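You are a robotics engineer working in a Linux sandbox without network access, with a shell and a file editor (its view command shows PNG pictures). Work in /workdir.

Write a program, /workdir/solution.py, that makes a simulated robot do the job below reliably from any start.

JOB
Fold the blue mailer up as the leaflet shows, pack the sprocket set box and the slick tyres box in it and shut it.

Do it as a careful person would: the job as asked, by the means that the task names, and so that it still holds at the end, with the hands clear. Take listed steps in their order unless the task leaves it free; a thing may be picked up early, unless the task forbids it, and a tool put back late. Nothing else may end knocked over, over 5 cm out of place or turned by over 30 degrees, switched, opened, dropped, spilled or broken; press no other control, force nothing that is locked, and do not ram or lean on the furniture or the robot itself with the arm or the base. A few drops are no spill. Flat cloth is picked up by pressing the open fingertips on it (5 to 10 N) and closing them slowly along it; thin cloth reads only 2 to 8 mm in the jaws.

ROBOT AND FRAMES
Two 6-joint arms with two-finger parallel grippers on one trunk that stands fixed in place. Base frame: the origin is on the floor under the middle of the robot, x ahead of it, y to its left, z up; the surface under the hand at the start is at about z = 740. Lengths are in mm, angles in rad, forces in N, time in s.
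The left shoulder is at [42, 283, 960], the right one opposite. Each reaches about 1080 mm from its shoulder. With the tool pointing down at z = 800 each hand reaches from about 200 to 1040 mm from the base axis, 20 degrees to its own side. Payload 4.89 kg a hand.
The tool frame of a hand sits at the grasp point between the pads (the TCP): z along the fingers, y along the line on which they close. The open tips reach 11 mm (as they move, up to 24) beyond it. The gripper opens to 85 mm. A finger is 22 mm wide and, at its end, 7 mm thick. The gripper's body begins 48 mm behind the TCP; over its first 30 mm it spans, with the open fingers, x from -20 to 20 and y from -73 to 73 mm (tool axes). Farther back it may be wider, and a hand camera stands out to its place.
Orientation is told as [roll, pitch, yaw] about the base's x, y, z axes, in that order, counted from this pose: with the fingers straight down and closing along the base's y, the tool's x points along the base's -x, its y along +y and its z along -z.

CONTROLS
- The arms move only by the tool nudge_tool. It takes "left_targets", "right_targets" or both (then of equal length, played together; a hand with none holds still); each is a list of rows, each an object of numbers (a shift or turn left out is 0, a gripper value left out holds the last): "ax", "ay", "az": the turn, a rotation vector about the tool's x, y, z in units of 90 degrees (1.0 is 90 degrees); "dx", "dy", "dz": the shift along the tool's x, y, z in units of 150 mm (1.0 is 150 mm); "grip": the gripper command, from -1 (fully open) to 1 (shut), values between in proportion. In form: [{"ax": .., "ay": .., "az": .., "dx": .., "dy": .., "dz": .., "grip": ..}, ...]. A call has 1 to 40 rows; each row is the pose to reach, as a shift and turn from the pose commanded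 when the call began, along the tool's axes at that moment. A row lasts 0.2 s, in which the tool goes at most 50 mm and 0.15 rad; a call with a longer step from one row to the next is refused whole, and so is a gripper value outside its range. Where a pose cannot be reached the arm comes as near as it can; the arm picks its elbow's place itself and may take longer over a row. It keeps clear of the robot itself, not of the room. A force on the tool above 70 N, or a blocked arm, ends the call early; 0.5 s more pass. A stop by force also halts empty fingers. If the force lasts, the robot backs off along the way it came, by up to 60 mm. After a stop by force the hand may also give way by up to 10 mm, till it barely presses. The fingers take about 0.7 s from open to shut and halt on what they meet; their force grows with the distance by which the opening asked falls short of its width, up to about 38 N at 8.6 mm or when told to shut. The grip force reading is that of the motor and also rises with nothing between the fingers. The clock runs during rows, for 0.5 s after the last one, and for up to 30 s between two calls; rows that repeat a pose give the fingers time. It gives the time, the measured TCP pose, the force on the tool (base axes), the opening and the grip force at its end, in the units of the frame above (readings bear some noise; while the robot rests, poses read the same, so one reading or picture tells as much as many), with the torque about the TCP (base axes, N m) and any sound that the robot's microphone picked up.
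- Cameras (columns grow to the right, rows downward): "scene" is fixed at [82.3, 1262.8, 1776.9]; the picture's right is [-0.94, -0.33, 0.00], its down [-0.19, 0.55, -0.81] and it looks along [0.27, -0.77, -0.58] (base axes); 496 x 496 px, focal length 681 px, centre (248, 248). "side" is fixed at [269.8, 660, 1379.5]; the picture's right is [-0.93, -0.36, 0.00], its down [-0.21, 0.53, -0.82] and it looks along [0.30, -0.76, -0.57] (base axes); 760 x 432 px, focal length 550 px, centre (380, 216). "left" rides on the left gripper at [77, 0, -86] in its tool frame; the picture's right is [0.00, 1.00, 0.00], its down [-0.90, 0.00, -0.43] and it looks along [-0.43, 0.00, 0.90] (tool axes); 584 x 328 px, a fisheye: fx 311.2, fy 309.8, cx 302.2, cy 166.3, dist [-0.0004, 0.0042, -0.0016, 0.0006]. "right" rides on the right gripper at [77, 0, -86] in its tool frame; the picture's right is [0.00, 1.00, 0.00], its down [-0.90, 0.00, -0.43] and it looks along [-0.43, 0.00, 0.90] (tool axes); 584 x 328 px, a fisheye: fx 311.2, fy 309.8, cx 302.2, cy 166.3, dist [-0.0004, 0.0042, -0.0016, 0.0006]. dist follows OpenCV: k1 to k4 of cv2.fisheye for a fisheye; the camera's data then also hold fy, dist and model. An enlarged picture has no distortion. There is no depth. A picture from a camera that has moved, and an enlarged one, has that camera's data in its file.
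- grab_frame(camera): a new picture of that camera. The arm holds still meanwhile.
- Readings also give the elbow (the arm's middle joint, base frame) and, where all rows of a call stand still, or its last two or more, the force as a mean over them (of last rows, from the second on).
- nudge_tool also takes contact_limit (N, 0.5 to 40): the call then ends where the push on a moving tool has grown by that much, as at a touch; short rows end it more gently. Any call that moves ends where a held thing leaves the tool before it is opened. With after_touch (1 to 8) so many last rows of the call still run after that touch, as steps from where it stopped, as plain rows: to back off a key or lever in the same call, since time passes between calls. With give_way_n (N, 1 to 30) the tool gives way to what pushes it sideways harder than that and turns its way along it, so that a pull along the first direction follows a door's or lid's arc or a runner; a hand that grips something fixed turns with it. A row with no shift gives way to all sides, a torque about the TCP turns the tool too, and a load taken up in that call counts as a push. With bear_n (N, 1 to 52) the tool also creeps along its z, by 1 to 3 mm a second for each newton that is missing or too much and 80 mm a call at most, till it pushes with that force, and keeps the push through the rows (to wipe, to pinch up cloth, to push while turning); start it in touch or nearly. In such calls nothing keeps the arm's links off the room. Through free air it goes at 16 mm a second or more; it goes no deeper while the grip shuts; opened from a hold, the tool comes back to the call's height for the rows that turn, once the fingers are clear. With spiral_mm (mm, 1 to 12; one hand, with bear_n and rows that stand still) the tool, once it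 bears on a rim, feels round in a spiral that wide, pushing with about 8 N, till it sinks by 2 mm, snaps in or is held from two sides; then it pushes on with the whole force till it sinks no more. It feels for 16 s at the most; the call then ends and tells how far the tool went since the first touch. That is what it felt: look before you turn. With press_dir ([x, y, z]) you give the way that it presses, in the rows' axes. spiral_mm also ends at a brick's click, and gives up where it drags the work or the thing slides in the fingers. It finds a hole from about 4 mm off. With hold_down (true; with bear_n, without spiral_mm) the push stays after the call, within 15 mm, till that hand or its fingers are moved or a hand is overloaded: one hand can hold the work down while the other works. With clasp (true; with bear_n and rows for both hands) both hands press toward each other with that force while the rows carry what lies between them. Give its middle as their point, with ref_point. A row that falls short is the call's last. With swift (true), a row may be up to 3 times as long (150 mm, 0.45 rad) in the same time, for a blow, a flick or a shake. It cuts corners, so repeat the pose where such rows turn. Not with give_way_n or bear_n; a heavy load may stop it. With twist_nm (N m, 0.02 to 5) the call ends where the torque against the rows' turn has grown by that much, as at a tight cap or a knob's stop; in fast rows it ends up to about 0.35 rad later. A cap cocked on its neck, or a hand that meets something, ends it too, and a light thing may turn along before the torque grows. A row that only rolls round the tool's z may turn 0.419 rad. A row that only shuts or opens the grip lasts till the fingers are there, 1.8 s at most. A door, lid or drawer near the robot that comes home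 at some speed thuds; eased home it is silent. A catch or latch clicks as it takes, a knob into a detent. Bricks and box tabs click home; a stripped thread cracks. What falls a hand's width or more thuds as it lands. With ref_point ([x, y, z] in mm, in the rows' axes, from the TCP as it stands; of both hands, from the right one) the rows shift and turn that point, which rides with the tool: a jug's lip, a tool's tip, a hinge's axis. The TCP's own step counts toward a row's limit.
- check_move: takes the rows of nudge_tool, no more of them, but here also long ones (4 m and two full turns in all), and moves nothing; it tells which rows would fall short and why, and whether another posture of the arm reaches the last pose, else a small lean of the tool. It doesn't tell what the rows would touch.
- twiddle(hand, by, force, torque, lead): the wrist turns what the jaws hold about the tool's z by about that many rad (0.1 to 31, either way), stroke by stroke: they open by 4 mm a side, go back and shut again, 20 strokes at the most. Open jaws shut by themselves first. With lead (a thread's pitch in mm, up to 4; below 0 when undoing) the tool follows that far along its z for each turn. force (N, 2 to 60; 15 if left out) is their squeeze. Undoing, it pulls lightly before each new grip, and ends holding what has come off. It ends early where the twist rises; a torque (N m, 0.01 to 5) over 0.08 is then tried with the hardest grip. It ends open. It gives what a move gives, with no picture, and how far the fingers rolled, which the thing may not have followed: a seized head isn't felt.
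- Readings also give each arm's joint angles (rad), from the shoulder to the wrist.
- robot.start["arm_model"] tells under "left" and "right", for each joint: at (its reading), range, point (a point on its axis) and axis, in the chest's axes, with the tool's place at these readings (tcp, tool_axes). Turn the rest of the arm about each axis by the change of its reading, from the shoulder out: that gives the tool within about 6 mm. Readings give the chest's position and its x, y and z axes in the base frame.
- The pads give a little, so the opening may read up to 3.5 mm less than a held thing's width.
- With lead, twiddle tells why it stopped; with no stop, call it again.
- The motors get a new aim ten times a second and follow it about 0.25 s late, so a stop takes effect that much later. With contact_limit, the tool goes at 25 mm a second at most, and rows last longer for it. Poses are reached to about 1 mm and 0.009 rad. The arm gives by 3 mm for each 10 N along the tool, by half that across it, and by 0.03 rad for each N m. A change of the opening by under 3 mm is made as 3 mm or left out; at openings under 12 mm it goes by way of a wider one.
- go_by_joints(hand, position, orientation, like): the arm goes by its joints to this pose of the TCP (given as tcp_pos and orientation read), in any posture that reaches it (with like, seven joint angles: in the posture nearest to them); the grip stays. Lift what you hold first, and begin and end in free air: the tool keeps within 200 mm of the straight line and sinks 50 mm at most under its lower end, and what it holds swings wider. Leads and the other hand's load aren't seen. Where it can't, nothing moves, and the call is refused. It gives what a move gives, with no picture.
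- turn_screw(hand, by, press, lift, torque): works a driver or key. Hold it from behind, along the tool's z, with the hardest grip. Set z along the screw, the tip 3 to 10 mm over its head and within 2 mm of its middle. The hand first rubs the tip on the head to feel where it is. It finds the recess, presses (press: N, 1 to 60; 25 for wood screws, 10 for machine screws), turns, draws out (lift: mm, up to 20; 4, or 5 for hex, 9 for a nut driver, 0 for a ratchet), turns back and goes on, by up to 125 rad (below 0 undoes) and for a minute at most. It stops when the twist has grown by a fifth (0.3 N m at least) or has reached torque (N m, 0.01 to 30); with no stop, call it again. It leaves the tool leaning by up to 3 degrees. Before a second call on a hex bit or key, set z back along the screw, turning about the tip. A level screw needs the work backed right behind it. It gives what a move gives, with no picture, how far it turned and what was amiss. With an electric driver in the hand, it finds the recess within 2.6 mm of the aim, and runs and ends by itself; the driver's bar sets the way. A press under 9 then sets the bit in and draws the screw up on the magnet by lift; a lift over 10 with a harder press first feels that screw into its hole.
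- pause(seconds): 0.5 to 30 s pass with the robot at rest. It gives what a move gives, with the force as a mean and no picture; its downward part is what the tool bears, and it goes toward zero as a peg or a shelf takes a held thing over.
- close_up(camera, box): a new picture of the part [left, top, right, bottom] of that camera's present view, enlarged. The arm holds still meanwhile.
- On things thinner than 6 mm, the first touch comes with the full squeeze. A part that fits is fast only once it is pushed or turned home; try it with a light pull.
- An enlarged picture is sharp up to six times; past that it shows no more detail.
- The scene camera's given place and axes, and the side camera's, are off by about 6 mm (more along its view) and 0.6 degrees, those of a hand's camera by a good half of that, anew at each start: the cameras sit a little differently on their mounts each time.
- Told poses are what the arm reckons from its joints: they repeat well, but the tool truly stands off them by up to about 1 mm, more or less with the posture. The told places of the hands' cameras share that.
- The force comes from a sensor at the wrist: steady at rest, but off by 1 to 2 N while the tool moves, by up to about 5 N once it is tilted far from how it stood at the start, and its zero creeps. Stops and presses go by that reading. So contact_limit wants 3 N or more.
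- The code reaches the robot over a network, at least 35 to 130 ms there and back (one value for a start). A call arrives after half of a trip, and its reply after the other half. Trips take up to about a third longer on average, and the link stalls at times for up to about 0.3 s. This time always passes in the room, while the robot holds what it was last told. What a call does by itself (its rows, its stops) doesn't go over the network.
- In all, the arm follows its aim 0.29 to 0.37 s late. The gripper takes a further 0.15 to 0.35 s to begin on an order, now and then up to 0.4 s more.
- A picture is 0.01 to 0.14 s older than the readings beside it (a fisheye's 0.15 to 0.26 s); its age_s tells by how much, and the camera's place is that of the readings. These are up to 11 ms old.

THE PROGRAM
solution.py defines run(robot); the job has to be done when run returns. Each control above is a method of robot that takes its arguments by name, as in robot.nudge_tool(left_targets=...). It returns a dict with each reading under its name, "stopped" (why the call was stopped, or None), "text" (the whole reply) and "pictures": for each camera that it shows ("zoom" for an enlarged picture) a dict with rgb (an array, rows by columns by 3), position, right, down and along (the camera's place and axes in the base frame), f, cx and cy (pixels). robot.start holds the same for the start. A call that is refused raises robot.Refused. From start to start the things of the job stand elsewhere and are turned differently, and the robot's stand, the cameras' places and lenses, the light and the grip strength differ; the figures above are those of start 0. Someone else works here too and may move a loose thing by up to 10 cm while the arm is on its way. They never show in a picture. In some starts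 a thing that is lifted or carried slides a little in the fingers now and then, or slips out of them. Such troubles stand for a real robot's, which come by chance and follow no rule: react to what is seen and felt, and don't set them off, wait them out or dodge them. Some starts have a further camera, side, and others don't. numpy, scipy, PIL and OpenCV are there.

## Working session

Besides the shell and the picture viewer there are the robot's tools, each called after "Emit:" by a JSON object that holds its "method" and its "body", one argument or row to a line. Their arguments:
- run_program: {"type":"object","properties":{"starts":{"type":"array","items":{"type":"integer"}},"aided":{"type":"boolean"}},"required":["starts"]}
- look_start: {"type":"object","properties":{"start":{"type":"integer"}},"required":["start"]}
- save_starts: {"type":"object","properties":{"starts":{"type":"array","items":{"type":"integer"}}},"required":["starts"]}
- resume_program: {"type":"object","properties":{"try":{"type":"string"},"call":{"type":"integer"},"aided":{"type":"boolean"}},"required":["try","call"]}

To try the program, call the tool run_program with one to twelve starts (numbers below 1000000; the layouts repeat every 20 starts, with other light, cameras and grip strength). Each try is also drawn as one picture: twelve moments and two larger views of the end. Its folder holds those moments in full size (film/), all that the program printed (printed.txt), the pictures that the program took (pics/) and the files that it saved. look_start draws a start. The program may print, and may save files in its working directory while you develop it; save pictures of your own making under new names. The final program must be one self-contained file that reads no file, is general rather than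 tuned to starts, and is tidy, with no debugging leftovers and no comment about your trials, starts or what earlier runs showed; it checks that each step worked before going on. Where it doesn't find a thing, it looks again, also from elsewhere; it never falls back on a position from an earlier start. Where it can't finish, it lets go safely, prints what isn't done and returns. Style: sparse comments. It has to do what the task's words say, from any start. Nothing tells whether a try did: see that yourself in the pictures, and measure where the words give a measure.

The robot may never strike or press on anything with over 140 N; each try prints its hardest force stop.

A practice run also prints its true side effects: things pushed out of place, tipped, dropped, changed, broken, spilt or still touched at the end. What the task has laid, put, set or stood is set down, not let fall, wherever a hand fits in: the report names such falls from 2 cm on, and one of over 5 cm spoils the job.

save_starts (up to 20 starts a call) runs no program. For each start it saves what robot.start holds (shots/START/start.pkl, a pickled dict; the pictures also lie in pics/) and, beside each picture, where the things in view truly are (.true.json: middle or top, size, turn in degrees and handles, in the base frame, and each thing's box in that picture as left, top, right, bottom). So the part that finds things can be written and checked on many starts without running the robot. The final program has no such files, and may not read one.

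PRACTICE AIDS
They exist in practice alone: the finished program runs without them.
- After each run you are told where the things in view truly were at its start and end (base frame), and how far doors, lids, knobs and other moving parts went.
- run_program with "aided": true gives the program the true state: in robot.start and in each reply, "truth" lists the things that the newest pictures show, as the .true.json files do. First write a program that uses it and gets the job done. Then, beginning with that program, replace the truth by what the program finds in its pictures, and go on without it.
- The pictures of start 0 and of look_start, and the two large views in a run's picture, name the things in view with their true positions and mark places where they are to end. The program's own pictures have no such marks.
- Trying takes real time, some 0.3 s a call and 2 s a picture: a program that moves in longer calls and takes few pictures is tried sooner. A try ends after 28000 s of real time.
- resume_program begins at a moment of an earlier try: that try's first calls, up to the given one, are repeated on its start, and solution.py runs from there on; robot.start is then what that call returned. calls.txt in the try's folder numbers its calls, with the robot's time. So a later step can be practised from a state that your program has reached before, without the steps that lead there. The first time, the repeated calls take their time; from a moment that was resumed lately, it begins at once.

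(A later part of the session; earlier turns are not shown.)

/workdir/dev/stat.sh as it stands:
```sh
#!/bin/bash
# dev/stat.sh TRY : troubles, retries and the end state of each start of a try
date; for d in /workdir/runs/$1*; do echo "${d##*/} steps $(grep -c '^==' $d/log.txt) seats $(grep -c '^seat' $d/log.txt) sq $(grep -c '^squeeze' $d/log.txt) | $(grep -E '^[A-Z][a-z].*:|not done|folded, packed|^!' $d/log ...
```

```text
truly, at the end (base frame, mm): blue mailer middle [474.0, -4.0, 741.0], turned -90.0 degrees; sprocket set box middle [636.0, 382.0, 749.0], turned -43.0 degrees; blue mailer inside top [478.0, -4.0, 743.0], turned -90.0 degrees; slick tyres box middle [626.0, -325.0, 749.0], turned 13.0 degrees; blue mailer right lid wing middle [549.0, -99.0, 851.0], turned to -0.0 degrees (shut 90.0, open 0.0); blue mailer left lid wing middle [529.0, 73.0, 854.0], turned to 76.7 degrees (shut 90.0, open 0.0); blue mailer tuck flap middle [560.0, -4.0, 928.0], turned to 0.0 degrees (shut 90.0, open 0.0); blue mailer left wall top middle [475.0, 119.0, 794.0], turned to 40.7 degrees (shut 90.0, open 0.0); blue mailer left inner wall middle [474.0, 90.0, 809.0], turned to 66.9 degrees (shut 90.0, open 0.0); blue mailer lid middle [550.0, -4.0, 851.0], turned to 9.6 degrees (shut 90.0, open 0.0); blue mailer right back ear middle [512.0, -85.0, 777.0], turned to 88.0 degrees (shut 90.0, open 0.0); blue mailer left back ear middle [513.0, 75.0, 777.0], turned to 93.3 degrees (shut 90.0, open 0.0); blue mailer right inner wall middle [472.0, -187.0, 744.0], turned to 1.0 degrees (shut 90.0, open 0.0); blue mailer left outer wall middle [475.0, 99.0, 766.0], turned to 51.3 degrees (shut 90.0, open 0.0); blue mailer right wall top middle [472.0, -154.0, 742.0], turned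 to 1.0 degrees (shut 90.0, open 0.0); blue mailer right front ear middle [443.0, -84.0, 773.0], turned to 89.4 degrees (shut 90.0, open 0.0)
truly, parts that move: blue mailer left inner wall turns from 90 (shut) to 0 (open) degrees: -0 at the start, -0 to 116.8 on the way, 66.9 at the end; blue mailer left wall top turns from 90 (shut) to 0 (open) degrees: -0 at the start, -1.1 to 66.1 on the way, 40.7 at the end; blue mailer left outer wall turns from 90 (shut) to 0 (open) degrees: -0 at the start, -0 to 90.5 on the way, 51.3 at the end; blue mailer left front ear turns from 90 (shut) to 0 (open) degrees: -0 at the start, -44.1 to 159.2 on the way, 91.8 at the end; blue mailer right inner wall turns from 90 (shut) to 0 (open) degrees: -0 at the start, -0 to 1.1 on the way, 1 at the end; blue mailer right wall top turns from 90 (shut) to 0 (open) degrees: -0 at the start, -0 to 1.2 on the way, 1 at the end; blue mailer right back ear turns from 90 (shut) to 0 (open) degrees: 0 at the start, -19.6 to 153.1 on the way, 88 at the end; blue mailer left back ear turns from 90 (shut) to 0 (open) degrees: 0 at the start, -19.6 to 162.5 on the way, 93.3 at the end

start 226: the program ran to its end; ended at 533 s after 248 calls; force stops 0; side effects: none; picture: runs/039_start226/film.png
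truly, at the start (base frame, mm): blue mailer middle [582.0, -37.0, 741.0], turned -106.0 degrees; sprocket set box middle [617.0, 266.0, 749.0], turned 63.0 degrees; blue mailer inside top [585.0, -38.0, 743.0], turned -106.0 degrees; slick tyres box middle [609.0, -387.0, 749.0], turned 21.0 degrees; blue mailer left inner wall middle [633.0, 140.0, 741.0], turned to -0.0 degrees (shut 90.0, open 0.0); blue mailer left wall top middle [623.0, 107.0, 741.0], turned to -0.0 degrees (shut 90.0, open 0.0); blue mailer left front ear middle [532.0, 85.0, 741.0], turned to -0.0 degrees (shut 90.0, open 0.0); blue mailer left outer wall middle [614.0, 74.0, 741.0], turned to -0.0 degrees (shut 90.0, open 0.0); blue mailer left back ear middle [688.0, 39.0, 741.0], turned to 0.0 degrees (shut 90.0, open 0.0); blue mailer right inner wall middle [531.0, -213.0, 741.0], turned to -0.0 degrees (shut 90.0, open 0.0); blue mailer front wall middle [502.0, -14.0, 741.0], turned to 0.0 degrees (shut 90.0, open 0.0); blue mailer right wall top middle [540.0, -180.0, 741.0], turned to -0.0 degrees (shut 90.0, open 0.0); blue mailer right back ear middle [631.0, -158.0, 741.0], turned to 0.0 degrees (shut 90.0, open 0.0); blue mailer right lid wing middle [713.0, -174.0, 741.0], turned to 0.0 degrees (shut 90.0, open 0.0); blue mailer right outer wall middle [550.0, -147.0, 741.0], turned to -0.0 degrees (shut 90.0, open 0.0); blue mailer left lid wing middle [766.0, 9.0, 741.0], turned to 0.0 degrees (shut 90.0, open 0.0)
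truly, at the end (base frame, mm): blue mailer middle [537.0, -32.0, 741.0], turned -92.0 degrees; sprocket set box middle [539.0, -67.0, 752.0], turned -1.0 degrees; blue mailer inside top [541.0, -32.0, 743.0], turned -92.0 degrees; slick tyres box middle [539.0, 2.0, 752.0], turned -2.0 degrees; blue mailer right wall top middle [534.0, -112.0, 804.0], turned to 94.0 degrees (shut 90.0, open 0.0); blue mailer left wall top middle [540.0, 48.0, 804.0], turned to 93.9 degrees (shut 90.0, open 0.0); blue mailer right back ear middle [563.0, -113.0, 771.0], turned to 89.5 degrees (shut 90.0, open 0.0); blue mailer right lid wing middle [536.0, -102.0, 780.0], turned to 94.3 degrees (shut 90.0, open 0.0); blue mailer right outer wall middle [534.0, -116.0, 773.0], turned to 89.6 degrees (shut 90.0, open 0.0); blue mailer left lid wing middle [540.0, 39.0, 780.0], turned to 91.6 degrees (shut 90.0, open 0.0); blue mailer left outer wall middle [540.0, 51.0, 773.0], turned to 89.6 degrees (shut 90.0, open 0.0); blue mailer left back ear middle [568.0, 47.0, 771.0], turned to 89.9 degrees (shut 90.0, open 0.0); blue mailer right inner wall middle [535.0, -108.0, 773.0], turned to 85.3 degrees (shut 90.0, open 0.0); blue mailer left inner wall middle [540.0, 44.0, 773.0], turned to 85.4 degrees (shut 90.0, open 0.0); blue mailer left front ear middle [511.0, 49.0, 772.0], turned to 89.7 degrees (shut 90.0, open 0.0); blue mailer right front ear middle [505.0, -111.0, 772.0], turned to 89.4 degrees (shut 90.0, open 0.0)
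truly, parts that move: blue mailer left inner wall turns from 90 (shut) to 0 (open) degrees: -0 at the start, -0 to 111.1 on the way, 85.4 at the end; blue mailer left wall top turns from 90 (shut) to 0 (open) degrees: -0 at the start, -1.6 to 97.3 on the way, 93.9 at the end; blue mailer left front ear turns from 90 (shut) to 0 (open) degrees: -0 at the start, -38.2 to 156.9 on the way, 89.7 at the end; blue mailer left outer wall turns from 90 (shut) to 0 (open) degrees: -0 at the start, -0.1 to 90.4 on the way, 89.6 at the end; blue mailer left back ear turns from 90 (shut) to 0 (open) degrees: 0 at the start, -16.7 to 161.5 on the way, 89.9 at the end; blue mailer right inner wall turns from 90 (shut) to 0 (open) degrees: -0 at the start, -0 to 111.2 on the way, 85.3 at the end; blue mailer front wall turns from 90 (shut) to 0 (open) degrees: 0 at the start, 0 to 149.5 on the way, 89.2 at the end; blue mailer right wall top turns from 90 (shut) to 0 (open) degrees: -0 at the start, -0 to 98.3 on the way, 94 at the end

start 247: the program ran to its end; ended at 551 s after 257 calls; force stops 0; side effects: none; picture: runs/039_start247/film.png
truly, at the start (base frame, mm): blue mailer middle [479.0, 65.0, 741.0], turned -67.0 degrees; sprocket set box middle [546.0, 364.0, 749.0], turned -58.0 degrees; blue mailer inside top [483.0, 67.0, 743.0], turned -67.0 degrees; slick tyres box middle [547.0, -229.0, 749.0], turned 112.0 degrees; blue mailer right inner wall middle [550.0, -105.0, 741.0], turned to -0.0 degrees (shut 90.0, open 0.0); blue mailer right wall top middle [537.0, -73.0, 741.0], turned to -0.0 degrees (shut 90.0, open 0.0); blue mailer right outer wall middle [524.0, -41.0, 741.0], turned to -0.0 degrees (shut 90.0, open 0.0);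 blue mailer right front ear middle [444.0, -61.0, 741.0], turned to -0.0 degrees (shut 90.0, open 0.0); blue mailer right back ear middle [594.0, 2.0, 741.0], turned to 0.0 degrees (shut 90.0, open 0.0); blue mailer left lid wing middle [595.0, 216.0, 741.0], turned to 0.0 degrees (shut 90.0, open 0.0); blue mailer left back ear middle [515.0, 191.0, 741.0], turned to 0.0 degrees (shut 90.0, open 0.0); blue mailer left inner wall middle [409.0, 235.0, 741.0], turned to -0.0 degrees (shut 90.0, open 0.0); blue mailer left wall top middle [422.0, 203.0, 741.0], turned to -0.0 degrees (shut 90.0, open 0.0); blue mailer left outer wall middle [435.0, 171.0, 741.0], turned to -0.0 degrees (shut 90.0, open 0.0); blue mailer right lid wing middle [668.0, 41.0, 741.0], turned to 0.0 degrees (shut 90.0, open 0.0); blue mailer lid middle [631.0, 128.0, 741.0], turned to -0.0 degrees (shut 90.0, open 0.0)
truly, at the end (base frame, mm): blue mailer middle [461.0, 64.0, 741.0], turned -90.0 degrees; sprocket set box middle [467.0, 29.0, 752.0], turned 4.0 degrees; blue mailer inside top [465.0, 64.0, 743.0], turned -90.0 degrees; slick tyres box middle [464.0, 97.0, 752.0], turned 180.0 degrees; blue mailer right wall top middle [462.0, -16.0, 804.0], turned to 93.8 degrees (shut 90.0, open 0.0); blue mailer left wall top middle [461.0, 144.0, 804.0], turned to 93.3 degrees (shut 90.0, open 0.0); blue mailer right outer wall middle [462.0, -19.0, 773.0], turned to 89.6 degrees (shut 90.0, open 0.0); blue mailer left back ear middle [489.0, 144.0, 771.0], turned to 89.5 degrees (shut 90.0, open 0.0); blue mailer left outer wall middle [461.0, 148.0, 773.0], turned to 89.6 degrees (shut 90.0, open 0.0); blue mailer right lid wing middle [463.0, -6.0, 779.0], turned to 93.6 degrees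 (shut 90.0, open 0.0); blue mailer left lid wing middle [462.0, 135.0, 779.0], turned to 92.1 degrees (shut 90.0, open 0.0); blue mailer right inner wall middle [462.0, -12.0, 773.0], turned to 85.5 degrees (shut 90.0, open 0.0); blue mailer left inner wall middle [461.0, 140.0, 773.0], turned to 86.0 degrees (shut 90.0, open 0.0); blue mailer right front ear middle [432.0, -16.0, 772.0], turned to 89.9 degrees (shut 90.0, open 0.0); blue mailer left front ear middle [431.0, 144.0, 772.0], turned to 89.4 degrees (shut 90.0, open 0.0); blue mailer lid middle [461.0, 64.0, 802.0], turned to 91.4 degrees (shut 90.0, open 0.0)
truly, parts that move: blue mailer right inner wall turns from 90 (shut) to 0 (open) degrees: -0 at the start, -0 to 110.5 on the way, 85.5 at the end; blue mailer right wall top turns from 90 (shut) to 0 (open) degrees: -0 at the start, -1 to 95.2 on the way, 93.8 at the end; blue mailer right outer wall turns from 90 (shut) to 0 (open) degrees: -0 at the start, -0 to 90.5 on the way, 89.6 at the end; blue mailer right front ear turns from 90 (shut) to 0 (open) degrees: -0 at the start, -33.9 to 159.2 on the way, 89.9 at the end; blue mailer right back ear turns from 90 (shut) to 0 (open) degrees: 0 at the start, -19.8 to 162.2 on the way, 90 at the end; blue mailer left lid wing turns from 90 (shut) to 0 (open) degrees: 0 at the start, -0.1 to 159.8 on the way, 92.1 at the end; blue mailer left back ear turns from 90 (shut) to 0 (open) degrees: 0 at the start, -19.8 to 151.7 on the way, 89.5 at the end; blue mailer left inner wall turns from 90 (shut) to 0 (open) degrees: -0 at the start, -0 to 109.6 on the way, 86 at the end

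start 268: the program ran to its end; ended at 538 s after 248 calls; force stops 0; side effects: none; picture: runs/039_start268/film.png
truly, at the start (base frame, mm): blue mailer middle [533.0, -76.0, 741.0], turned -116.0 degrees; sprocket set box middle [668.0, 299.0, 749.0], turned 177.0 degrees; blue mailer inside top [537.0, -78.0, 743.0], turned -116.0 degrees; slick tyres box middle [655.0, -363.0, 749.0], turned -95.0 degrees; blue mailer left inner wall middle [612.0, 90.0, 741.0], turned to -0.0 degrees (shut 90.0, open 0.0); blue mailer right wall top middle [468.0, -211.0, 741.0], turned to -0.0 degrees (shut 90.0, open 0.0); blue mailer right back ear middle [562.0, -204.0, 741.0], turned to 0.0 degrees (shut 90.0, open 0.0); blue mailer right outer wall middle [483.0, -180.0, 741.0], turned to -0.0 degrees (shut 90.0, open 0.0); blue mailer right inner wall middle [453.0, -242.0, 741.0], turned to -0.0 degrees (shut 90.0, open 0.0); blue mailer left wall top middle [598.0, 59.0, 741.0], turned to -0.0 degrees (shut 90.0, open 0.0); blue mailer left front ear middle [504.0, 52.0, 741.0], turned to -0.0 degrees (shut 90.0, open 0.0); blue mailer left outer wall middle [583.0, 28.0, 741.0], turned to -0.0 degrees (shut 90.0, open 0.0); blue mailer right lid wing middle [640.0, -233.0, 741.0], turned to 0.0 degrees (shut 90.0, open 0.0); blue mailer right front ear middle [415.0, -133.0, 741.0], turned to -0.0 degrees (shut 90.0, open 0.0); blue mailer back wall middle [608.0, -112.0, 741.0], turned to -0.0 degrees (shut 90.0, open 0.0); blue mailer lid middle [681.0, -147.0, 741.0], turned to -0.0 degrees (shut 90.0, open 0.0)
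truly, at the end (base frame, mm): blue mailer middle [527.0, 1.0, 741.0], turned -89.0 degrees; sprocket set box middle [531.0, -33.0, 752.0], turned -179.0 degrees; blue mailer inside top [531.0, 1.0, 743.0], turned -89.0 degrees; slick tyres box middle [530.0, 36.0, 752.0], turned -180.0 degrees; blue mailer right wall top middle [528.0, -79.0, 804.0], turned to 93.7 degrees (shut 90.0, open 0.0); blue mailer left wall top middle [526.0, 81.0, 804.0], turned to 93.5 degrees (shut 90.0, open 0.0); blue mailer right back ear middle [557.0, -79.0, 771.0], turned to 89.5 degrees (shut 90.0, open 0.0); blue mailer right outer wall middle [528.0, -82.0, 773.0], turned to 89.6 degrees (shut 90.0, open 0.0); blue mailer left back ear middle [555.0, 81.0, 771.0], turned to 89.7 degrees (shut 90.0, open 0.0); blue mailer right lid wing middle [530.0, -70.0, 779.0], turned to 93.2 degrees (shut 90.0, open 0.0); blue mailer left outer wall middle [526.0, 85.0, 773.0], turned to 89.6 degrees (shut 90.0, open 0.0); blue mailer left lid wing middle [528.0, 72.0, 779.0], turned to 92.8 degrees (shut 90.0, open 0.0); blue mailer right inner wall middle [528.0, -75.0, 773.0], turned to 85.6 degrees (shut 90.0, open 0.0); blue mailer left inner wall middle [526.0, 77.0, 773.0], turned to 85.9 degrees (shut 90.0, open 0.0); blue mailer right front ear middle [499.0, -79.0, 772.0], turned to 89.4 degrees (shut 90.0, open 0.0); blue mailer left front ear middle [497.0, 81.0, 772.0], turned to 89.7 degrees (shut 90.0, open 0.0)
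truly, parts that move: blue mailer left inner wall turns from 90 (shut) to 0 (open) degrees: -0 at the start, -0 to 108.2 on the way, 85.9 at the end; blue mailer right wall top turns from 90 (shut) to 0 (open) degrees: -0 at the start, -0 to 98.5 on the way, 93.7 at the end; blue mailer right back ear turns from 90 (shut) to 0 (open) degrees: 0 at the start, -19.7 to 153.6 on the way, 89.5 at the end; blue mailer right outer wall turns from 90 (shut) to 0 (open) degrees: -0 at the start, -0 to 90.4 on the way, 89.6 at the end; blue mailer right inner wall turns from 90 (shut) to 0 (open) degrees: -0 at the start, -0 to 110.5 on the way, 85.6 at the end; blue mailer left wall top turns from 90 (shut) to 0 (open) degrees: -0 at the start, -1.6 to 97.9 on the way, 93.5 at the end; blue mailer left front ear turns from 90 (shut) to 0 (open) degrees: -0 at the start, -40 to 158.7 on the way, 89.7 at the end; blue mailer left outer wall turns from 90 (shut) to 0 (open) degrees: -0 at the start, -0.1 to 90.5 on the way, 89.6 at the end

start 289: the program ran to its end; ended at 552 s after 260 calls; force stops 0; side effects: none; picture: runs/039_start289/film.png
truly, at the start (base frame, mm): blue mailer middle [417.0, 36.0, 741.0], turned -96.0 degrees; sprocket set box middle [529.0, 348.0, 749.0], turned 32.0 degrees; blue mailer inside top [421.0, 36.0, 743.0], turned -96.0 degrees; slick tyres box middle [518.0, -338.0, 749.0], turned -150.0 degrees; blue mailer right lid wing middle [571.0, -75.0, 741.0], turned to 0.0 degrees (shut 90.0, open 0.0); blue mailer right back ear middle [488.0, -74.0, 741.0], turned to 0.0 degrees (shut 90.0, open 0.0); blue mailer right inner wall middle [398.0, -146.0, 741.0], turned to -0.0 degrees (shut 90.0, open 0.0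); blue mailer right wall top middle [402.0, -113.0, 741.0], turned to -0.0 degrees (shut 90.0, open 0.0); blue mailer right outer wall middle [405.0, -78.0, 741.0], turned to -0.0 degrees (shut 90.0, open 0.0); blue mailer lid middle [580.0, 20.0, 741.0], turned to -0.0 degrees (shut 90.0, open 0.0); blue mailer back wall middle [500.0, 28.0, 741.0], turned to -0.0 degrees (shut 90.0, open 0.0); blue mailer tuck flap middle [658.0, 12.0, 741.0], turned to -0.0 degrees (shut 90.0, open 0.0); blue mailer right front ear middle [325.0, -57.0, 741.0], turned to -0.0 degrees (shut 90.0, open 0.0); mailer leaflet middle [837.0, -64.0, 873.0], turned -92.0 degrees; blue mailer left lid wing middle [590.0, 114.0, 741.0], turned to 0.0 degrees (shut 90.0, open 0.0); blue mailer left back ear middle [508.0, 130.0, 741.0], turned to 0.0 degrees (shut 90.0, open 0.0)
truly, at the end (base frame, mm): blue mailer middle [411.0, 0.0, 741.0], turned -91.0 degrees; sprocket set box middle [414.0, -34.0, 752.0], turned -1.0 degrees; blue mailer inside top [415.0, 0.0, 743.0], turned -91.0 degrees; slick tyres box middle [414.0, 36.0, 752.0], turned 180.0 degrees; blue mailer right wall top middle [410.0, -81.0, 804.0], turned to 93.3 degrees (shut 90.0, open 0.0); blue mailer left wall top middle [413.0, 80.0, 804.0], turned to 93.9 degrees (shut 90.0, open 0.0); blue mailer right back ear middle [438.0, -81.0, 771.0], turned to 89.5 degrees (shut 90.0, open 0.0); blue mailer left back ear middle [441.0, 79.0, 771.0], turned to 89.8 degrees (shut 90.0, open 0.0); blue mailer left outer wall middle [413.0, 83.0, 773.0], turned to 89.6 degrees (shut 90.0, open 0.0); blue mailer right outer wall middle [410.0, -84.0, 773.0], turned to 89.6 degrees (shut 90.0, open 0.0); blue mailer left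 lid wing middle [414.0, 70.0, 780.0], turned to 93.9 degrees (shut 90.0, open 0.0); blue mailer right lid wing middle [411.0, -70.0, 780.0], turned to 94.9 degrees (shut 90.0, open 0.0); blue mailer right inner wall middle [410.0, -77.0, 773.0], turned to 86.0 degrees (shut 90.0, open 0.0); blue mailer left inner wall middle [412.0, 76.0, 773.0], turned to 85.4 degrees (shut 90.0, open 0.0); blue mailer left front ear middle [383.0, 80.0, 772.0], turned to 89.6 degrees (shut 90.0, open 0.0); blue mailer right front ear middle [380.0, -80.0, 772.0], turned to 89.4 degrees (shut 90.0, open 0.0)
truly, parts that move: blue mailer right lid wing turns from 90 (shut) to 0 (open) degrees: 0 at the start, -0.2 to 163.8 on the way, 94.9 at the end; blue mailer right back ear turns from 90 (shut) to 0 (open) degrees: 0 at the start, -16.1 to 156.5 on the way, 89.5 at the end; blue mailer right inner wall turns from 90 (shut) to 0 (open) degrees: -0 at the start, -0 to 108.9 on the way, 86 at the end; blue mailer right wall top turns from 90 (shut) to 0 (open) degrees: -0 at the start, -0 to 98.2 on the way, 93.3 at the end; blue mailer right outer wall turns from 90 (shut) to 0 (open) degrees: -0 at the start, -0 to 90.4 on the way, 89.6 at the end; blue mailer lid turns from 90 (shut) to 0 (open) degrees: -0 at the start, -4.5 to 90.9 on the way, 90.9 at the end; blue mailer back wall turns from 90 (shut) to 0 (open) degrees: -0 at the start, -0 to 143.7 on the way, 91.2 at the end; blue mailer tuck flap turns from 90 (shut) to 0 (open) degrees: -0 at the start, -0 to 123.2 on the way, 88.7 at the end

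start 310: the program ran to its end; ended at 560 s after 256 calls; force stops 0; side effects: none; picture: runs/039_start310/film.png
truly, at the start (base frame, mm): blue mailer middle [585.0, -39.0, 741.0], turned -73.0 degrees; sprocket set box middle [637.0, 232.0, 749.0], turned -15.0 degrees; blue mailer inside top [589.0, -37.0, 743.0], turned -73.0 degrees; slick tyres box middle [689.0, -467.0, 749.0], turned 73.0 degrees; blue mailer left inner wall middle [531.0, 137.0, 741.0], turned to -0.0 degrees (shut 90.0, open 0.0); blue mailer left wall top middle [541.0, 105.0, 741.0], turned to -0.0 degrees (shut 90.0, open 0.0); blue mailer left outer wall middle [551.0, 71.0, 741.0], turned to -0.0 degrees (shut 90.0, open 0.0); blue mailer left back ear middle [633.0, 83.0, 741.0], turned to 0.0 degrees (shut 90.0, open 0.0); blue mailer left front ear middle [477.0, 36.0, 741.0], turned to -0.0 degrees (shut 90.0, open 0.0); blue mailer left lid wing middle [714.0, 100.0, 741.0], turned to 0.0 degrees (shut 90.0, open 0.0); blue mailer back wall middle [664.0, -14.0, 741.0], turned to -0.0 degrees (shut 90.0, open 0.0); blue mailer front wall middle [506.0, -63.0, 741.0], turned to 0.0 degrees (shut 90.0, open 0.0); blue mailer lid middle [742.0, 9.0, 741.0], turned to -0.0 degrees (shut 90.0, open 0.0); blue mailer right inner wall middle [638.0, -214.0, 741.0], turned to -0.0 degrees (shut 90.0, open 0.0); blue mailer right front ear middle [536.0, -160.0, 741.0], turned to -0.0 degrees (shut 90.0, open 0.0); blue mailer right wall top middle [628.0, -182.0, 741.0], turned to -0.0 degrees (shut 90.0, open 0.0)
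truly, at the end (base frame, mm): blue mailer middle [561.0, -53.0, 741.0], turned -90.0 degrees; sprocket set box middle [564.0, -89.0, 752.0], turned 1.0 degrees; blue mailer inside top [565.0, -53.0, 743.0], turned -90.0 degrees; slick tyres box middle [566.0, -21.0, 752.0], turned 0.0 degrees; blue mailer left wall top middle [561.0, 27.0, 804.0], turned to 93.2 degrees (shut 90.0, open 0.0); blue mailer right wall top middle [561.0, -134.0, 804.0], turned to 93.4 degrees (shut 90.0, open 0.0); blue mailer left back ear middle [589.0, 27.0, 771.0], turned to 89.5 degrees (shut 90.0, open 0.0); blue mailer left outer wall middle [561.0, 30.0, 773.0], turned to 89.6 degrees (shut 90.0, open 0.0); blue mailer left lid wing middle [562.0, 17.0, 780.0], turned to 94.3 degrees (shut 90.0, open 0.0); blue mailer right back ear middle [589.0, -134.0, 771.0], turned to 89.5 degrees (shut 90.0, open 0.0); blue mailer right outer wall middle [561.0, -137.0, 773.0], turned to 89.6 degrees (shut 90.0, open 0.0); blue mailer left inner wall middle [561.0, 23.0, 773.0], turned to 86.2 degrees (shut 90.0, open 0.0); blue mailer right lid wing middle [562.0, -124.0, 779.0], turned to 92.5 degrees (shut 90.0, open 0.0); blue mailer right inner wall middle [561.0, -130.0, 773.0], turned to 85.9 degrees (shut 90.0, open 0.0); blue mailer left front ear middle [531.0, 27.0, 772.0], turned to 89.4 degrees (shut 90.0, open 0.0); blue mailer right front ear middle [532.0, -134.0, 772.0], turned to 89.6 degrees (shut 90.0, open 0.0)
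truly, parts that move: blue mailer left inner wall turns from 90 (shut) to 0 (open) degrees: -0 at the start, -0 to 108.2 on the way, 86.2 at the end; blue mailer left wall top turns from 90 (shut) to 0 (open) degrees: -0 at the start, -0 to 98.2 on the way, 93.2 at the end; blue mailer left outer wall turns from 90 (shut) to 0 (open) degrees: -0 at the start, -0 to 90.4 on the way, 89.6 at the end; blue mailer left back ear turns from 90 (shut) to 0 (open) degrees: 0 at the start, -20 to 156.2 on the way, 89.5 at the end; blue mailer left front ear turns from 90 (shut) to 0 (open) degrees: -0 at the start, -41.5 to 159.1 on the way, 89.4 at the end; blue mailer left lid wing turns from 90 (shut) to 0 (open) degrees: 0 at the start, -0.9 to 162 on the way, 94.3 at the end; blue mailer back wall turns from 90 (shut) to 0 (open) degrees: -0 at the start, -0 to 145.3 on the way, 91.2 at the end; blue mailer front wall turns from 90 (shut) to 0 (open) degrees: 0 at the start, 0 to 150.3 on the way, 89.2 at the end

start 331: the program ran to its end; ended at 517 s after 248 calls; force stops 0; side effects: none; picture: runs/039_start331/film.png
truly, at the start (base frame, mm): blue mailer middle [461.0, 38.0, 741.0], turned 175.0 degrees; sprocket set box middle [449.0, 312.0, 749.0], turned -26.0 degrees; blue mailer inside top [461.0, 34.0, 743.0], turned 175.0 degrees; slick tyres box middle [523.0, -304.0, 749.0], turned 178.0 degrees; mailer leaflet middle [840.0, -20.0, 873.0], turned -90.0 degrees; blue mailer left lid wing middle [540.0, -135.0, 741.0], turned to 0.0 degrees (shut 90.0, open 0.0); blue mailer left front ear middle [571.0, 109.0, 741.0], turned to -0.0 degrees (shut 90.0, open 0.0); blue mailer front wall middle [469.0, 120.0, 741.0],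 turned to 0.0 degrees (shut 90.0, open 0.0); blue mailer left back ear middle [555.0, -53.0, 741.0], turned to 0.0 degrees (shut 90.0, open 0.0); blue mailer tuck flap middle [438.0, -203.0, 741.0], turned to -0.0 degrees (shut 90.0, open 0.0); blue mailer lid middle [445.0, -126.0, 741.0], turned to -0.0 degrees (shut 90.0, open 0.0); blue mailer left inner wall middle [644.0, 20.0, 741.0], turned to -0.0 degrees (shut 90.0, open 0.0); blue mailer left wall top middle [610.0, 24.0, 741.0], turned to -0.0 degrees (shut 90.0, open 0.0); blue mailer left outer wall middle [576.0, 27.0, 741.0], turned to -0.0 degrees (shut 90.0, open 0.0); blue mailer right front ear middle [367.0, 129.0, 741.0], turned to -0.0 degrees (shut 90.0, open 0.0); orange club t-shirt middle [615.0, -634.0, 773.0], its own corners (two of the hem, then the upper outer ends) [[549.0, -637.0, 741.0], [605.0, -639.0, 741.0], [643.0, -733.0, 741.0], [557.0, -556.0, 746.0]], the middle of its top edge [697.0, -640.0, 742.0], 20% lying open
truly, at the end (base frame, mm): blue mailer middle [407.0, -25.0, 741.0], turned -93.0 degrees; sprocket set box middle [407.0, -60.0, 752.0], turned -2.0 degrees; blue mailer inside top [411.0, -25.0, 743.0], turned -93.0 degrees; slick tyres box middle [411.0, 9.0, 752.0], turned 178.0 degrees; blue mailer left wall top middle [410.0, 56.0, 804.0], turned to 93.9 degrees (shut 90.0, open 0.0); blue mailer right wall top middle [403.0, -105.0, 804.0], turned to 93.1 degrees (shut 90.0, open 0.0); blue mailer left outer wall middle [410.0, 59.0, 773.0], turned to 89.6 degrees (shut 90.0, open 0.0); blue mailer right back ear middle [431.0, -106.0, 771.0], turned to 89.5 degrees (shut 90.0, open 0.0); blue mailer left back ear middle [439.0, 54.0, 771.0], turned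 to 89.9 degrees (shut 90.0, open 0.0); blue mailer left lid wing middle [411.0, 46.0, 779.0], turned to 93.1 degrees (shut 90.0, open 0.0); blue mailer right outer wall middle [403.0, -108.0, 773.0], turned to 89.6 degrees (shut 90.0, open 0.0); blue mailer right lid wing middle [405.0, -95.0, 779.0], turned to 92.9 degrees (shut 90.0, open 0.0); blue mailer left inner wall middle [410.0, 52.0, 773.0], turned to 85.5 degrees (shut 90.0, open 0.0); blue mailer right inner wall middle [403.0, -101.0, 773.0], turned to 86.3 degrees (shut 90.0, open 0.0); blue mailer left front ear middle [381.0, 57.0, 772.0], turned to 89.7 degrees (shut 90.0, open 0.0); blue mailer lid middle [407.0, -25.0, 802.0], turned to 91.4 degrees (shut 90.0, open 0.0)
truly, parts that move: blue mailer left lid wing turns from 90 (shut) to 0 (open) degrees: 0 at the start, -0.1 to 160.2 on the way, 93.1 at the end; blue mailer left front ear turns from 90 (shut) to 0 (open) degrees: -0 at the start, -54.9 to 159.3 on the way, 89.7 at the end; blue mailer front wall turns from 90 (shut) to 0 (open) degrees: 0 at the start, 0 to 154 on the way, 89.2 at the end; blue mailer left back ear turns from 90 (shut) to 0 (open) degrees: 0 at the start, -16.1 to 162.3 on the way, 89.9 at the end; blue mailer tuck flap turns from 90 (shut) to 0 (open) degrees: -0 at the start, -0 to 123.6 on the way, 88.2 at the end; blue mailer lid turns from 90 (shut) to 0 (open) degrees: -0 at the start, -4.5 to 91.4 on the way, 91.4 at the end; blue mailer left inner wall turns from 90 (shut) to 0 (open) degrees: -0 at the start, -0 to 110.9 on the way, 85.5 at the end; blue mailer left wall top turns from 90 (shut) to 0 (open) degrees: -0 at the start, -1 to 97.8 on the way, 93.9 at the end
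```

```bash
cd /workdir; dev/stat.sh 039; cat runs/039_start205/log.txt | cut -c1-200 | sed -n '/Rolling/,$p' | head -70
```

```text
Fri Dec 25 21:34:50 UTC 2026
039_start100 steps 12 seats 2 sq 2 | OK| 
039_start121 steps 12 seats 2 sq 2 | OK| 
039_start142 steps 12 seats 2 sq 3 | OK| 
039_start163 steps 12 seats 2 sq 2 | OK| 
039_start184 steps 12 seats 2 sq 2 | OK| 
039_start205 steps 9 seats 1 sq 3 | ! 139 ['stopped in row 11 (left hand): the force on the tool passed its limit at 70 N (the readi|Rolling the left side wall: stopped in row 11 (left hand): the force on the tool passed its limit at 70 N (the readings are from a|! 162 ['stopped in row 8 (left hand): the force on the tool passed its limit at 78 N (the readin|Rolling the left side wall: stopped in row 8 (left hand): the force on the tool passed its limit at 78 N (the readings are from af|! 185 ['stopped in row 8 (left hand): the force on the tool passed its limit at 76 N (the readin|Rolling the left side wall: stopped in row 8 (left hand): the force on the tool passed its limit at 76 N (the readings are from af|! 206 ['stopped in row 8 (left hand): the force on the tool passed its limit at 74 N (the readin|Rolling the left side wall: stopped in row 8 (left hand): the force on the tool passed its limit at 74 N (the readings are from af|The job is not done: Rolling the left side wall did not work.| 
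039_start226 steps 12 seats 2 sq 2 | OK| 
039_start247 steps 12 seats 3 sq 3 | OK| 
039_start268 steps 12 seats 2 sq 2 | OK| 
039_start289 steps 13 seats 2 sq 2 | Packing the slick tyres box: the right hand does not hold the slick tyres box as it should|OK| 
039_start310 steps 13 seats 2 sq 2 | Folding the left wing: felt nothing under the fingers|OK| 
039_start331 steps 12 seats 2 sq 2 | OK| 
== Rolling the left side wall #114 t254
see 0 90236 0.05 [513.9 1.2 -88.6] FW89 BW70 L0 TF-2
astride #117 t261 R[53.3 90.5 122.4] F[-1 0 -1] g85.3
lid #119 t265 R[54. 57.3 123.2] F[-1 1 2] g2.9
tip #121 t270 R[72.1 57.6 143.8] F[-1 -1 -1] g2.9
down #123 t273 L[-195.9 -0.6 13.9] F[-1 0 0] R[53.9 60.3 123.1] F[0 1 8] g2.9
a92 #124 t278 L[-88.3 0.1 109.3] F[-2 1 1] R[54.1 59. 120.4] F[1 -1 1] g2.9
r45 #126 t282 L[-81.7 0.5 94.5] F[-2 0 3] g60.9
r90 #127 t285 L[-65.8 -0.7 61.5] F[-1 -1 3] g60.9
down #128 t289 L[-61.1 2.9 37.8] F[2 0 24] g46.4
g14 #129 t292 L[-75.2 2.6 35.7] F[6 -4 30] g20.0
squeeze #130 t294 L[-78.1 2.6 35.5] F[1 -4 29] g14.8
squeeze #131 t295 L[-78.2 2.6 35.6] F[2 -2 22] g14.5
squeeze #132 t297 L[-78.3 2.7 35.8] F[3 1 15] g14.5
open #133 t298 L[-77.3 1.9 36. ] F[5 -2 18] g26.4
touch11.2 #136 t302
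seat #137 t305 L[-76.4 1.8 70. ] F[-1 -4 22]
! 139 ['stopped in row 11 (left hand): the force on the tool passed its limit at 70 N (the readi
Rolling the left side wall: stopped in row 11 (left hand): the force on the tool passed its limit at 70 N (the readings are from after the stop); the commanded pose is now the measured one
see 1 146720 0.07 [-5895, -11916, -11348] [505.2 1.1 -88.9] FW90 BW78 L4 TF-3
sprocket set box[0.25, 0.91, 0.42, 0.66] #148 t325
box [635.2 384.1 -44. ]
slick tyres box[0.49, 0.17, 0.9, 0.3] #148 t325
box [629.2 -327.9 15. ]
== Rolling the left side wall #148 t325
see 0 66694 0.06 [505.6 0.8 -89.2] FW89 BW78 L5 TF-2
astride #151 t331 R[53.5 71.9 121.5] F[0 -1 -1] g85.3
lid #153 t335 R[53.6 58.1 122. ] F[-1 0 1] g2.9
tip #155 t339 R[71.8 56.9 143.5] F[-1 0 -2] g2.9
down #157 t343 L[-196.2 0.1 14.3] F[-1 0 1] R[53.8 60.2 122.5] F[0 1 7] g2.9
a92 #158 t348 L[-88.6 0.1 109. ] F[0 0 0] R[53.9 59.8 122.5] F[-1 1 7] g2.9
r45 #160 t352 L[-82.1 0. 92.7] F[0 -1 0] g60.0
r90 #161 t355 L[-66.4 1.9 67.8] F[-3 -2 18] g60.0
! 162 ['stopped in row 8 (left hand): the force on the tool passed its limit at 78 N (the readin
Rolling the left side wall: stopped in row 8 (left hand): the force on the tool passed its limit at 78 N (the readings are from after the stop); the commanded pose is now the measured one
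see 1 135164 0.06 [-6046, -13325, -13535] [500.6 -1.6 -89.3] FW89 BW77 L9 TF-2
sprocket set box[0.29, 0.9, 0.41, 0.53] #171 t372
box [636.6 384.4 -41. ]
slick tyres box[0.45, 0.22, 0.89, 0.3] #171 t372
box [629.1 -327.6 13.5]
== Rolling the left side wall #171 t372
see 0 61872 0.04 [500.2 -2.1 -89.2] FW89 BW77 L9 TF-1
astride #174 t379 R[54.2 68.2 122. ] F[-1 -1 -1] g85.3
lid #176 t382 R[54.3 57.1 121.8] F[-1 0 -1] g2.9
tip #178 t387 R[71.6 57.3 143.2] F[-1 0 -2] g2.9
down #180 t390 L[-196.1 -1. 14.5] F[0 1 0] R[53.7 59.6 121.5] F[0 1 4] g2.9
a92 #181 t395 L[-88.6 -1.1 108.3] F[0 -1 0] R[53.7 59.4 121.5] F[0 1 4] g2.9
r45 #183 t400 L[-81.9 -0.3 92.3] F[0 -1 0] g60.0
r90 #184 t402 L[-65.9 1.4 67.5] F[-3 0 17] g60.0
! 185 ['stopped in row 8 (left hand): the force on the tool passed its limit at 76 N (the readin
Rolling the left side wall: stopped in row 8 (left hand): the force on the tool passed its limit at 76 N (the readings are from after the stop); the commanded pose is now the measured one
see 1 139983 0.06 [-6239, -16299, -13240] [485.9 -2.4 -89.4] FW89 BW74 L10 TF-2
sprocket set box[0.29, 0.91, 0.4, 0.45] #192 t416
box [635.4 383.6 -42.5]
slick tyres box[0.37, 0.23, 0.87, 0.3] #192 t416
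box [629.4 -328.4 12.5]
== Rolling the left side wall #192 t416
see 0 64724 0.04 [486.4 -2.7 -89.6] FW88 BW73 L11 TF-3
astride #195 t423 R[52.8 74.6 122.6] F[0 -1 -1] g85.3
lid #197 t427 R[53.3 57.9 122.1] F[0 0 -1] g2.9
tip #199 t431 R[71.1 57.8 143.7] F[-1 0 -2] g2.9
down #201 t435 L[-196.2 0.1 14.4] F[0 0 0] R[53.1 61.1 122.2] F[0 2 6] g3.2
a92 #202 t439 L[-88. -0.5 109. ] F[-1 0 1] R[53.1 61. 122.1] F[-1 2 6] g3.2
r45 #204 t444 L[-82.2 0.3 93.3] F[0 0 0] g60.0
r90 #205 t447 L[-66.2 1.4 66.4] F[-2 1 13] g60.0
! 206 ['stopped in row 8 (left hand): the force on the tool passed its limit at 74 N (the readin
Rolling the left side wall: stopped in row 8 (left hand): the force on the tool passed its limit at 74 N (the readings are from after the stop); the commanded pose is now the measured one
see 1 146057 0.06 [-5835, -15707, -13347] [472.4 -4.3 -89.8] FW89 BW71 L11 TF-2
The job is not done: Rolling the left side wall did not work.
```

View /workdir/runs/039_start205/film.png

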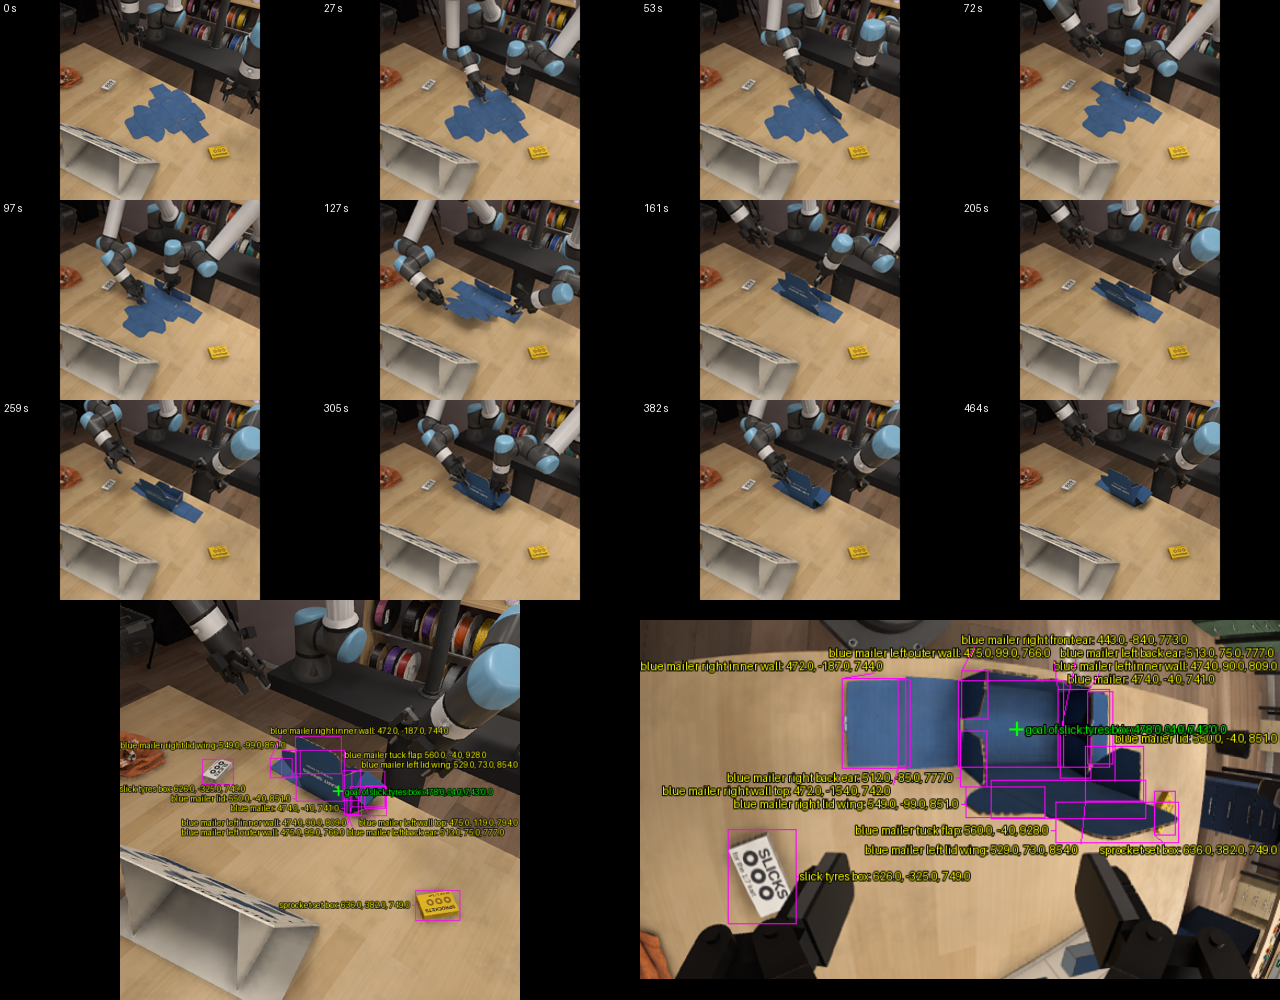

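```bash
cd /workdir && cat runs/039_start205/log.txt | cut -c1-170 | sed -n '/Folding the back/,/Rolling/p' | grep -v -e '^box' -e 'set box' -e 'tyres box'; ls runs/039_start205/pics | grep png | tr '\n' ' '; cat dev/sheet.py
```

```text
== Folding the back wall #42 t78
see 0 85778 0.01 [516.3 -0.7 -90.2] FW88 BW0 L1 TF0
touch-0.4 #47 t88
pinch #48 t90 L[-0.2 -51.9 3.1] F[0 0 0] g2.9
touch-1.0 #51 t97
tipped #53 t105 L[-0.7 6.4 95.3] F[1 1 -7] g2.9 R[58.2 89.4 9.6] F[-1 -8 32]
flat #57 t114 L[-0.4 -51.7 3.5] F[0 0 1] g2.9
under #58 t117 R[55.7 216.7 76.6] F[0 0 -1]
touch-0.6 #63 t129
held #64 t131 L[-140.6 0.9 2.2] F[5 -3 35] g78.9
a52 #65 t133 R[55.6 165.8 122. ] F[-1 0 -1]
a64 #66 t134 R[56.5 105.5 82. ] F[-2 1 0]
a76 #67 t136 R[58.4 82.8 75.5] F[-1 2 0]
a90 #68 t137 L[-140.6 1.1 2. ] F[4 -3 38] g79.2 R[55.1 63. 74.9] F[-2 1 -1]
over #70 t144 L[-140.8 1.1 2. ] F[4 -4 37] g79.2 R[47.7 16.1 35.3] F[4 3 7]
! 72 ['stopped in row 4 (left hand): the held thing left the tool; the commanded pose is now th
see 0 163888 0.01 [-121251, -127676, -116960] [513.6 1.8 -89.1] FW88 BW80 L4 TF-2
== Folding the right ears #76 t156
see 0 82102 0.01 [514.1 1.7 -89.4] FW88 BW80 L4 TF-2
touch-0.6 #81 t165
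pinch #82 t168 L[-20.2 -52. 6.7] F[0 0 1] g2.9
ear #85 t180 L[-20.3 -51.6 6.2] F[0 0 7] g2.9 R[55.1 -27.1 33. ] F[0 1 0]
ear #88 t193 L[-20.4 -51.1 6.2] F[0 1 6] g3.2 R[50.3 31.4 21.2] F[0 0 0]
see 0 193540 0.03 [-1865, -1012, -2871] [513.5 2. -89.1] FW88 BW70 L2 TF-2
== Folding the left ears #95 t205
see 0 97312 0.03 [512.9 1.5 -89. ] FW88 BW69 L3 TF-1
touch-0.2 #100 t214
pinch #101 t217 R[19.9 -51.4 7.1] F[1 -1 0] g2.9
ear #104 t229 L[-55. -27.4 33. ] F[0 1 0] R[20.1 -51.4 6.6] F[-1 -1 4] g2.9
ear #107 t242 L[-46.4 35. 21.7] F[-1 -1 1] R[19.8 -50.8 6.3] F[1 0 5] g3.2
see 0 186329 0.06 [-1704, -944, -2642] [514. 1.8 -88.7] FW89 BW71 L0 TF-3
== Rolling the left side wall #114 t254
000_left.png 000_right.png 000_scene.png 000_side.png 002_left.png 003_right.png 005_left.png 006_right.png 009_left.png 010_right.png 014_left.png 015_right.png 037_left.png 038_right.png 041_right.png 053_left.png 054_right.png 056_right.png 097_left.png 098_right.png 101_right.png 121_left.png 122_right.png 124_left.png 143_left.png 144_right.png 147_left.png 182_left.png 183_right.png 185_left.png 207_left.png 208_right.png 210_left.png 230_left.png 231_right.png 233_left.png 255_left.png 256_right.png import sys,glob,cv2,numpy as np,os
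d=sorted(glob.glob('/workdir/runs/*'))[-1] if len(sys.argv)<2 or sys.argv[1]=='-' else glob.glob('/workdir/runs/'+sys.argv[1]+'*')[0]
f=[x for x in sorted(glob.glob(d+'/pics/*.png')) if not os.path.basename(x).startswith('000_')]
if len(sys.argv)>2: f=eval('f['+sys.argv[2]+']')
S=int(sys.argv[3]) if len(sys.argv)>3 else 480
C=max(1,min(len(f),1920//S))
ims=[]
for x in f:
    im=cv2.imread(x); k=S/max(im.shape[:2]); im=cv2.resize(im,None,fx=k,fy=k,interpolation=cv2.INTER_AREA)
    im=(255*(im/255.)**0.75).astype(np.uint8)
    o=np.zeros((S,S,3),np.uint8); o[:im.shape[0],:im.shape[1]]=im[:S,:S]; cv2.putText(o,os.path.basename(x)[:-4],(4,16),0,.55,(0,255,255),2); ims.append(o)
while len(ims)%C: ims.append(ims[0]*0)
cv2.imwrite('/workdir/tmp/sheet.png',np.vstack([np.hstack(ims[i:i+C]) for i in range(0,len(ims),C)])); print(d,len(f))
```

```bash
cd /workdir && python3 - <<'E'
import cv2,numpy as np
fs=['097_left','098_right','121_left','122_right','143_left','144_right','147_left','182_left','183_right']
ims=[]
for f in fs:
    im=cv2.imread(f'runs/039_start205/pics/{f}.png'); im=(255*(im/255.)**.65).astype(np.uint8); cv2.putText(im,f,(4,16),0,.55,(0,255,255),2); ims.append(im)
cv2.imwrite('tmp/sheet.png',np.vstack([np.hstack(ims[i:i+3]) for i in range(0,9,3)]))
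E
```

```text
(no output)
```

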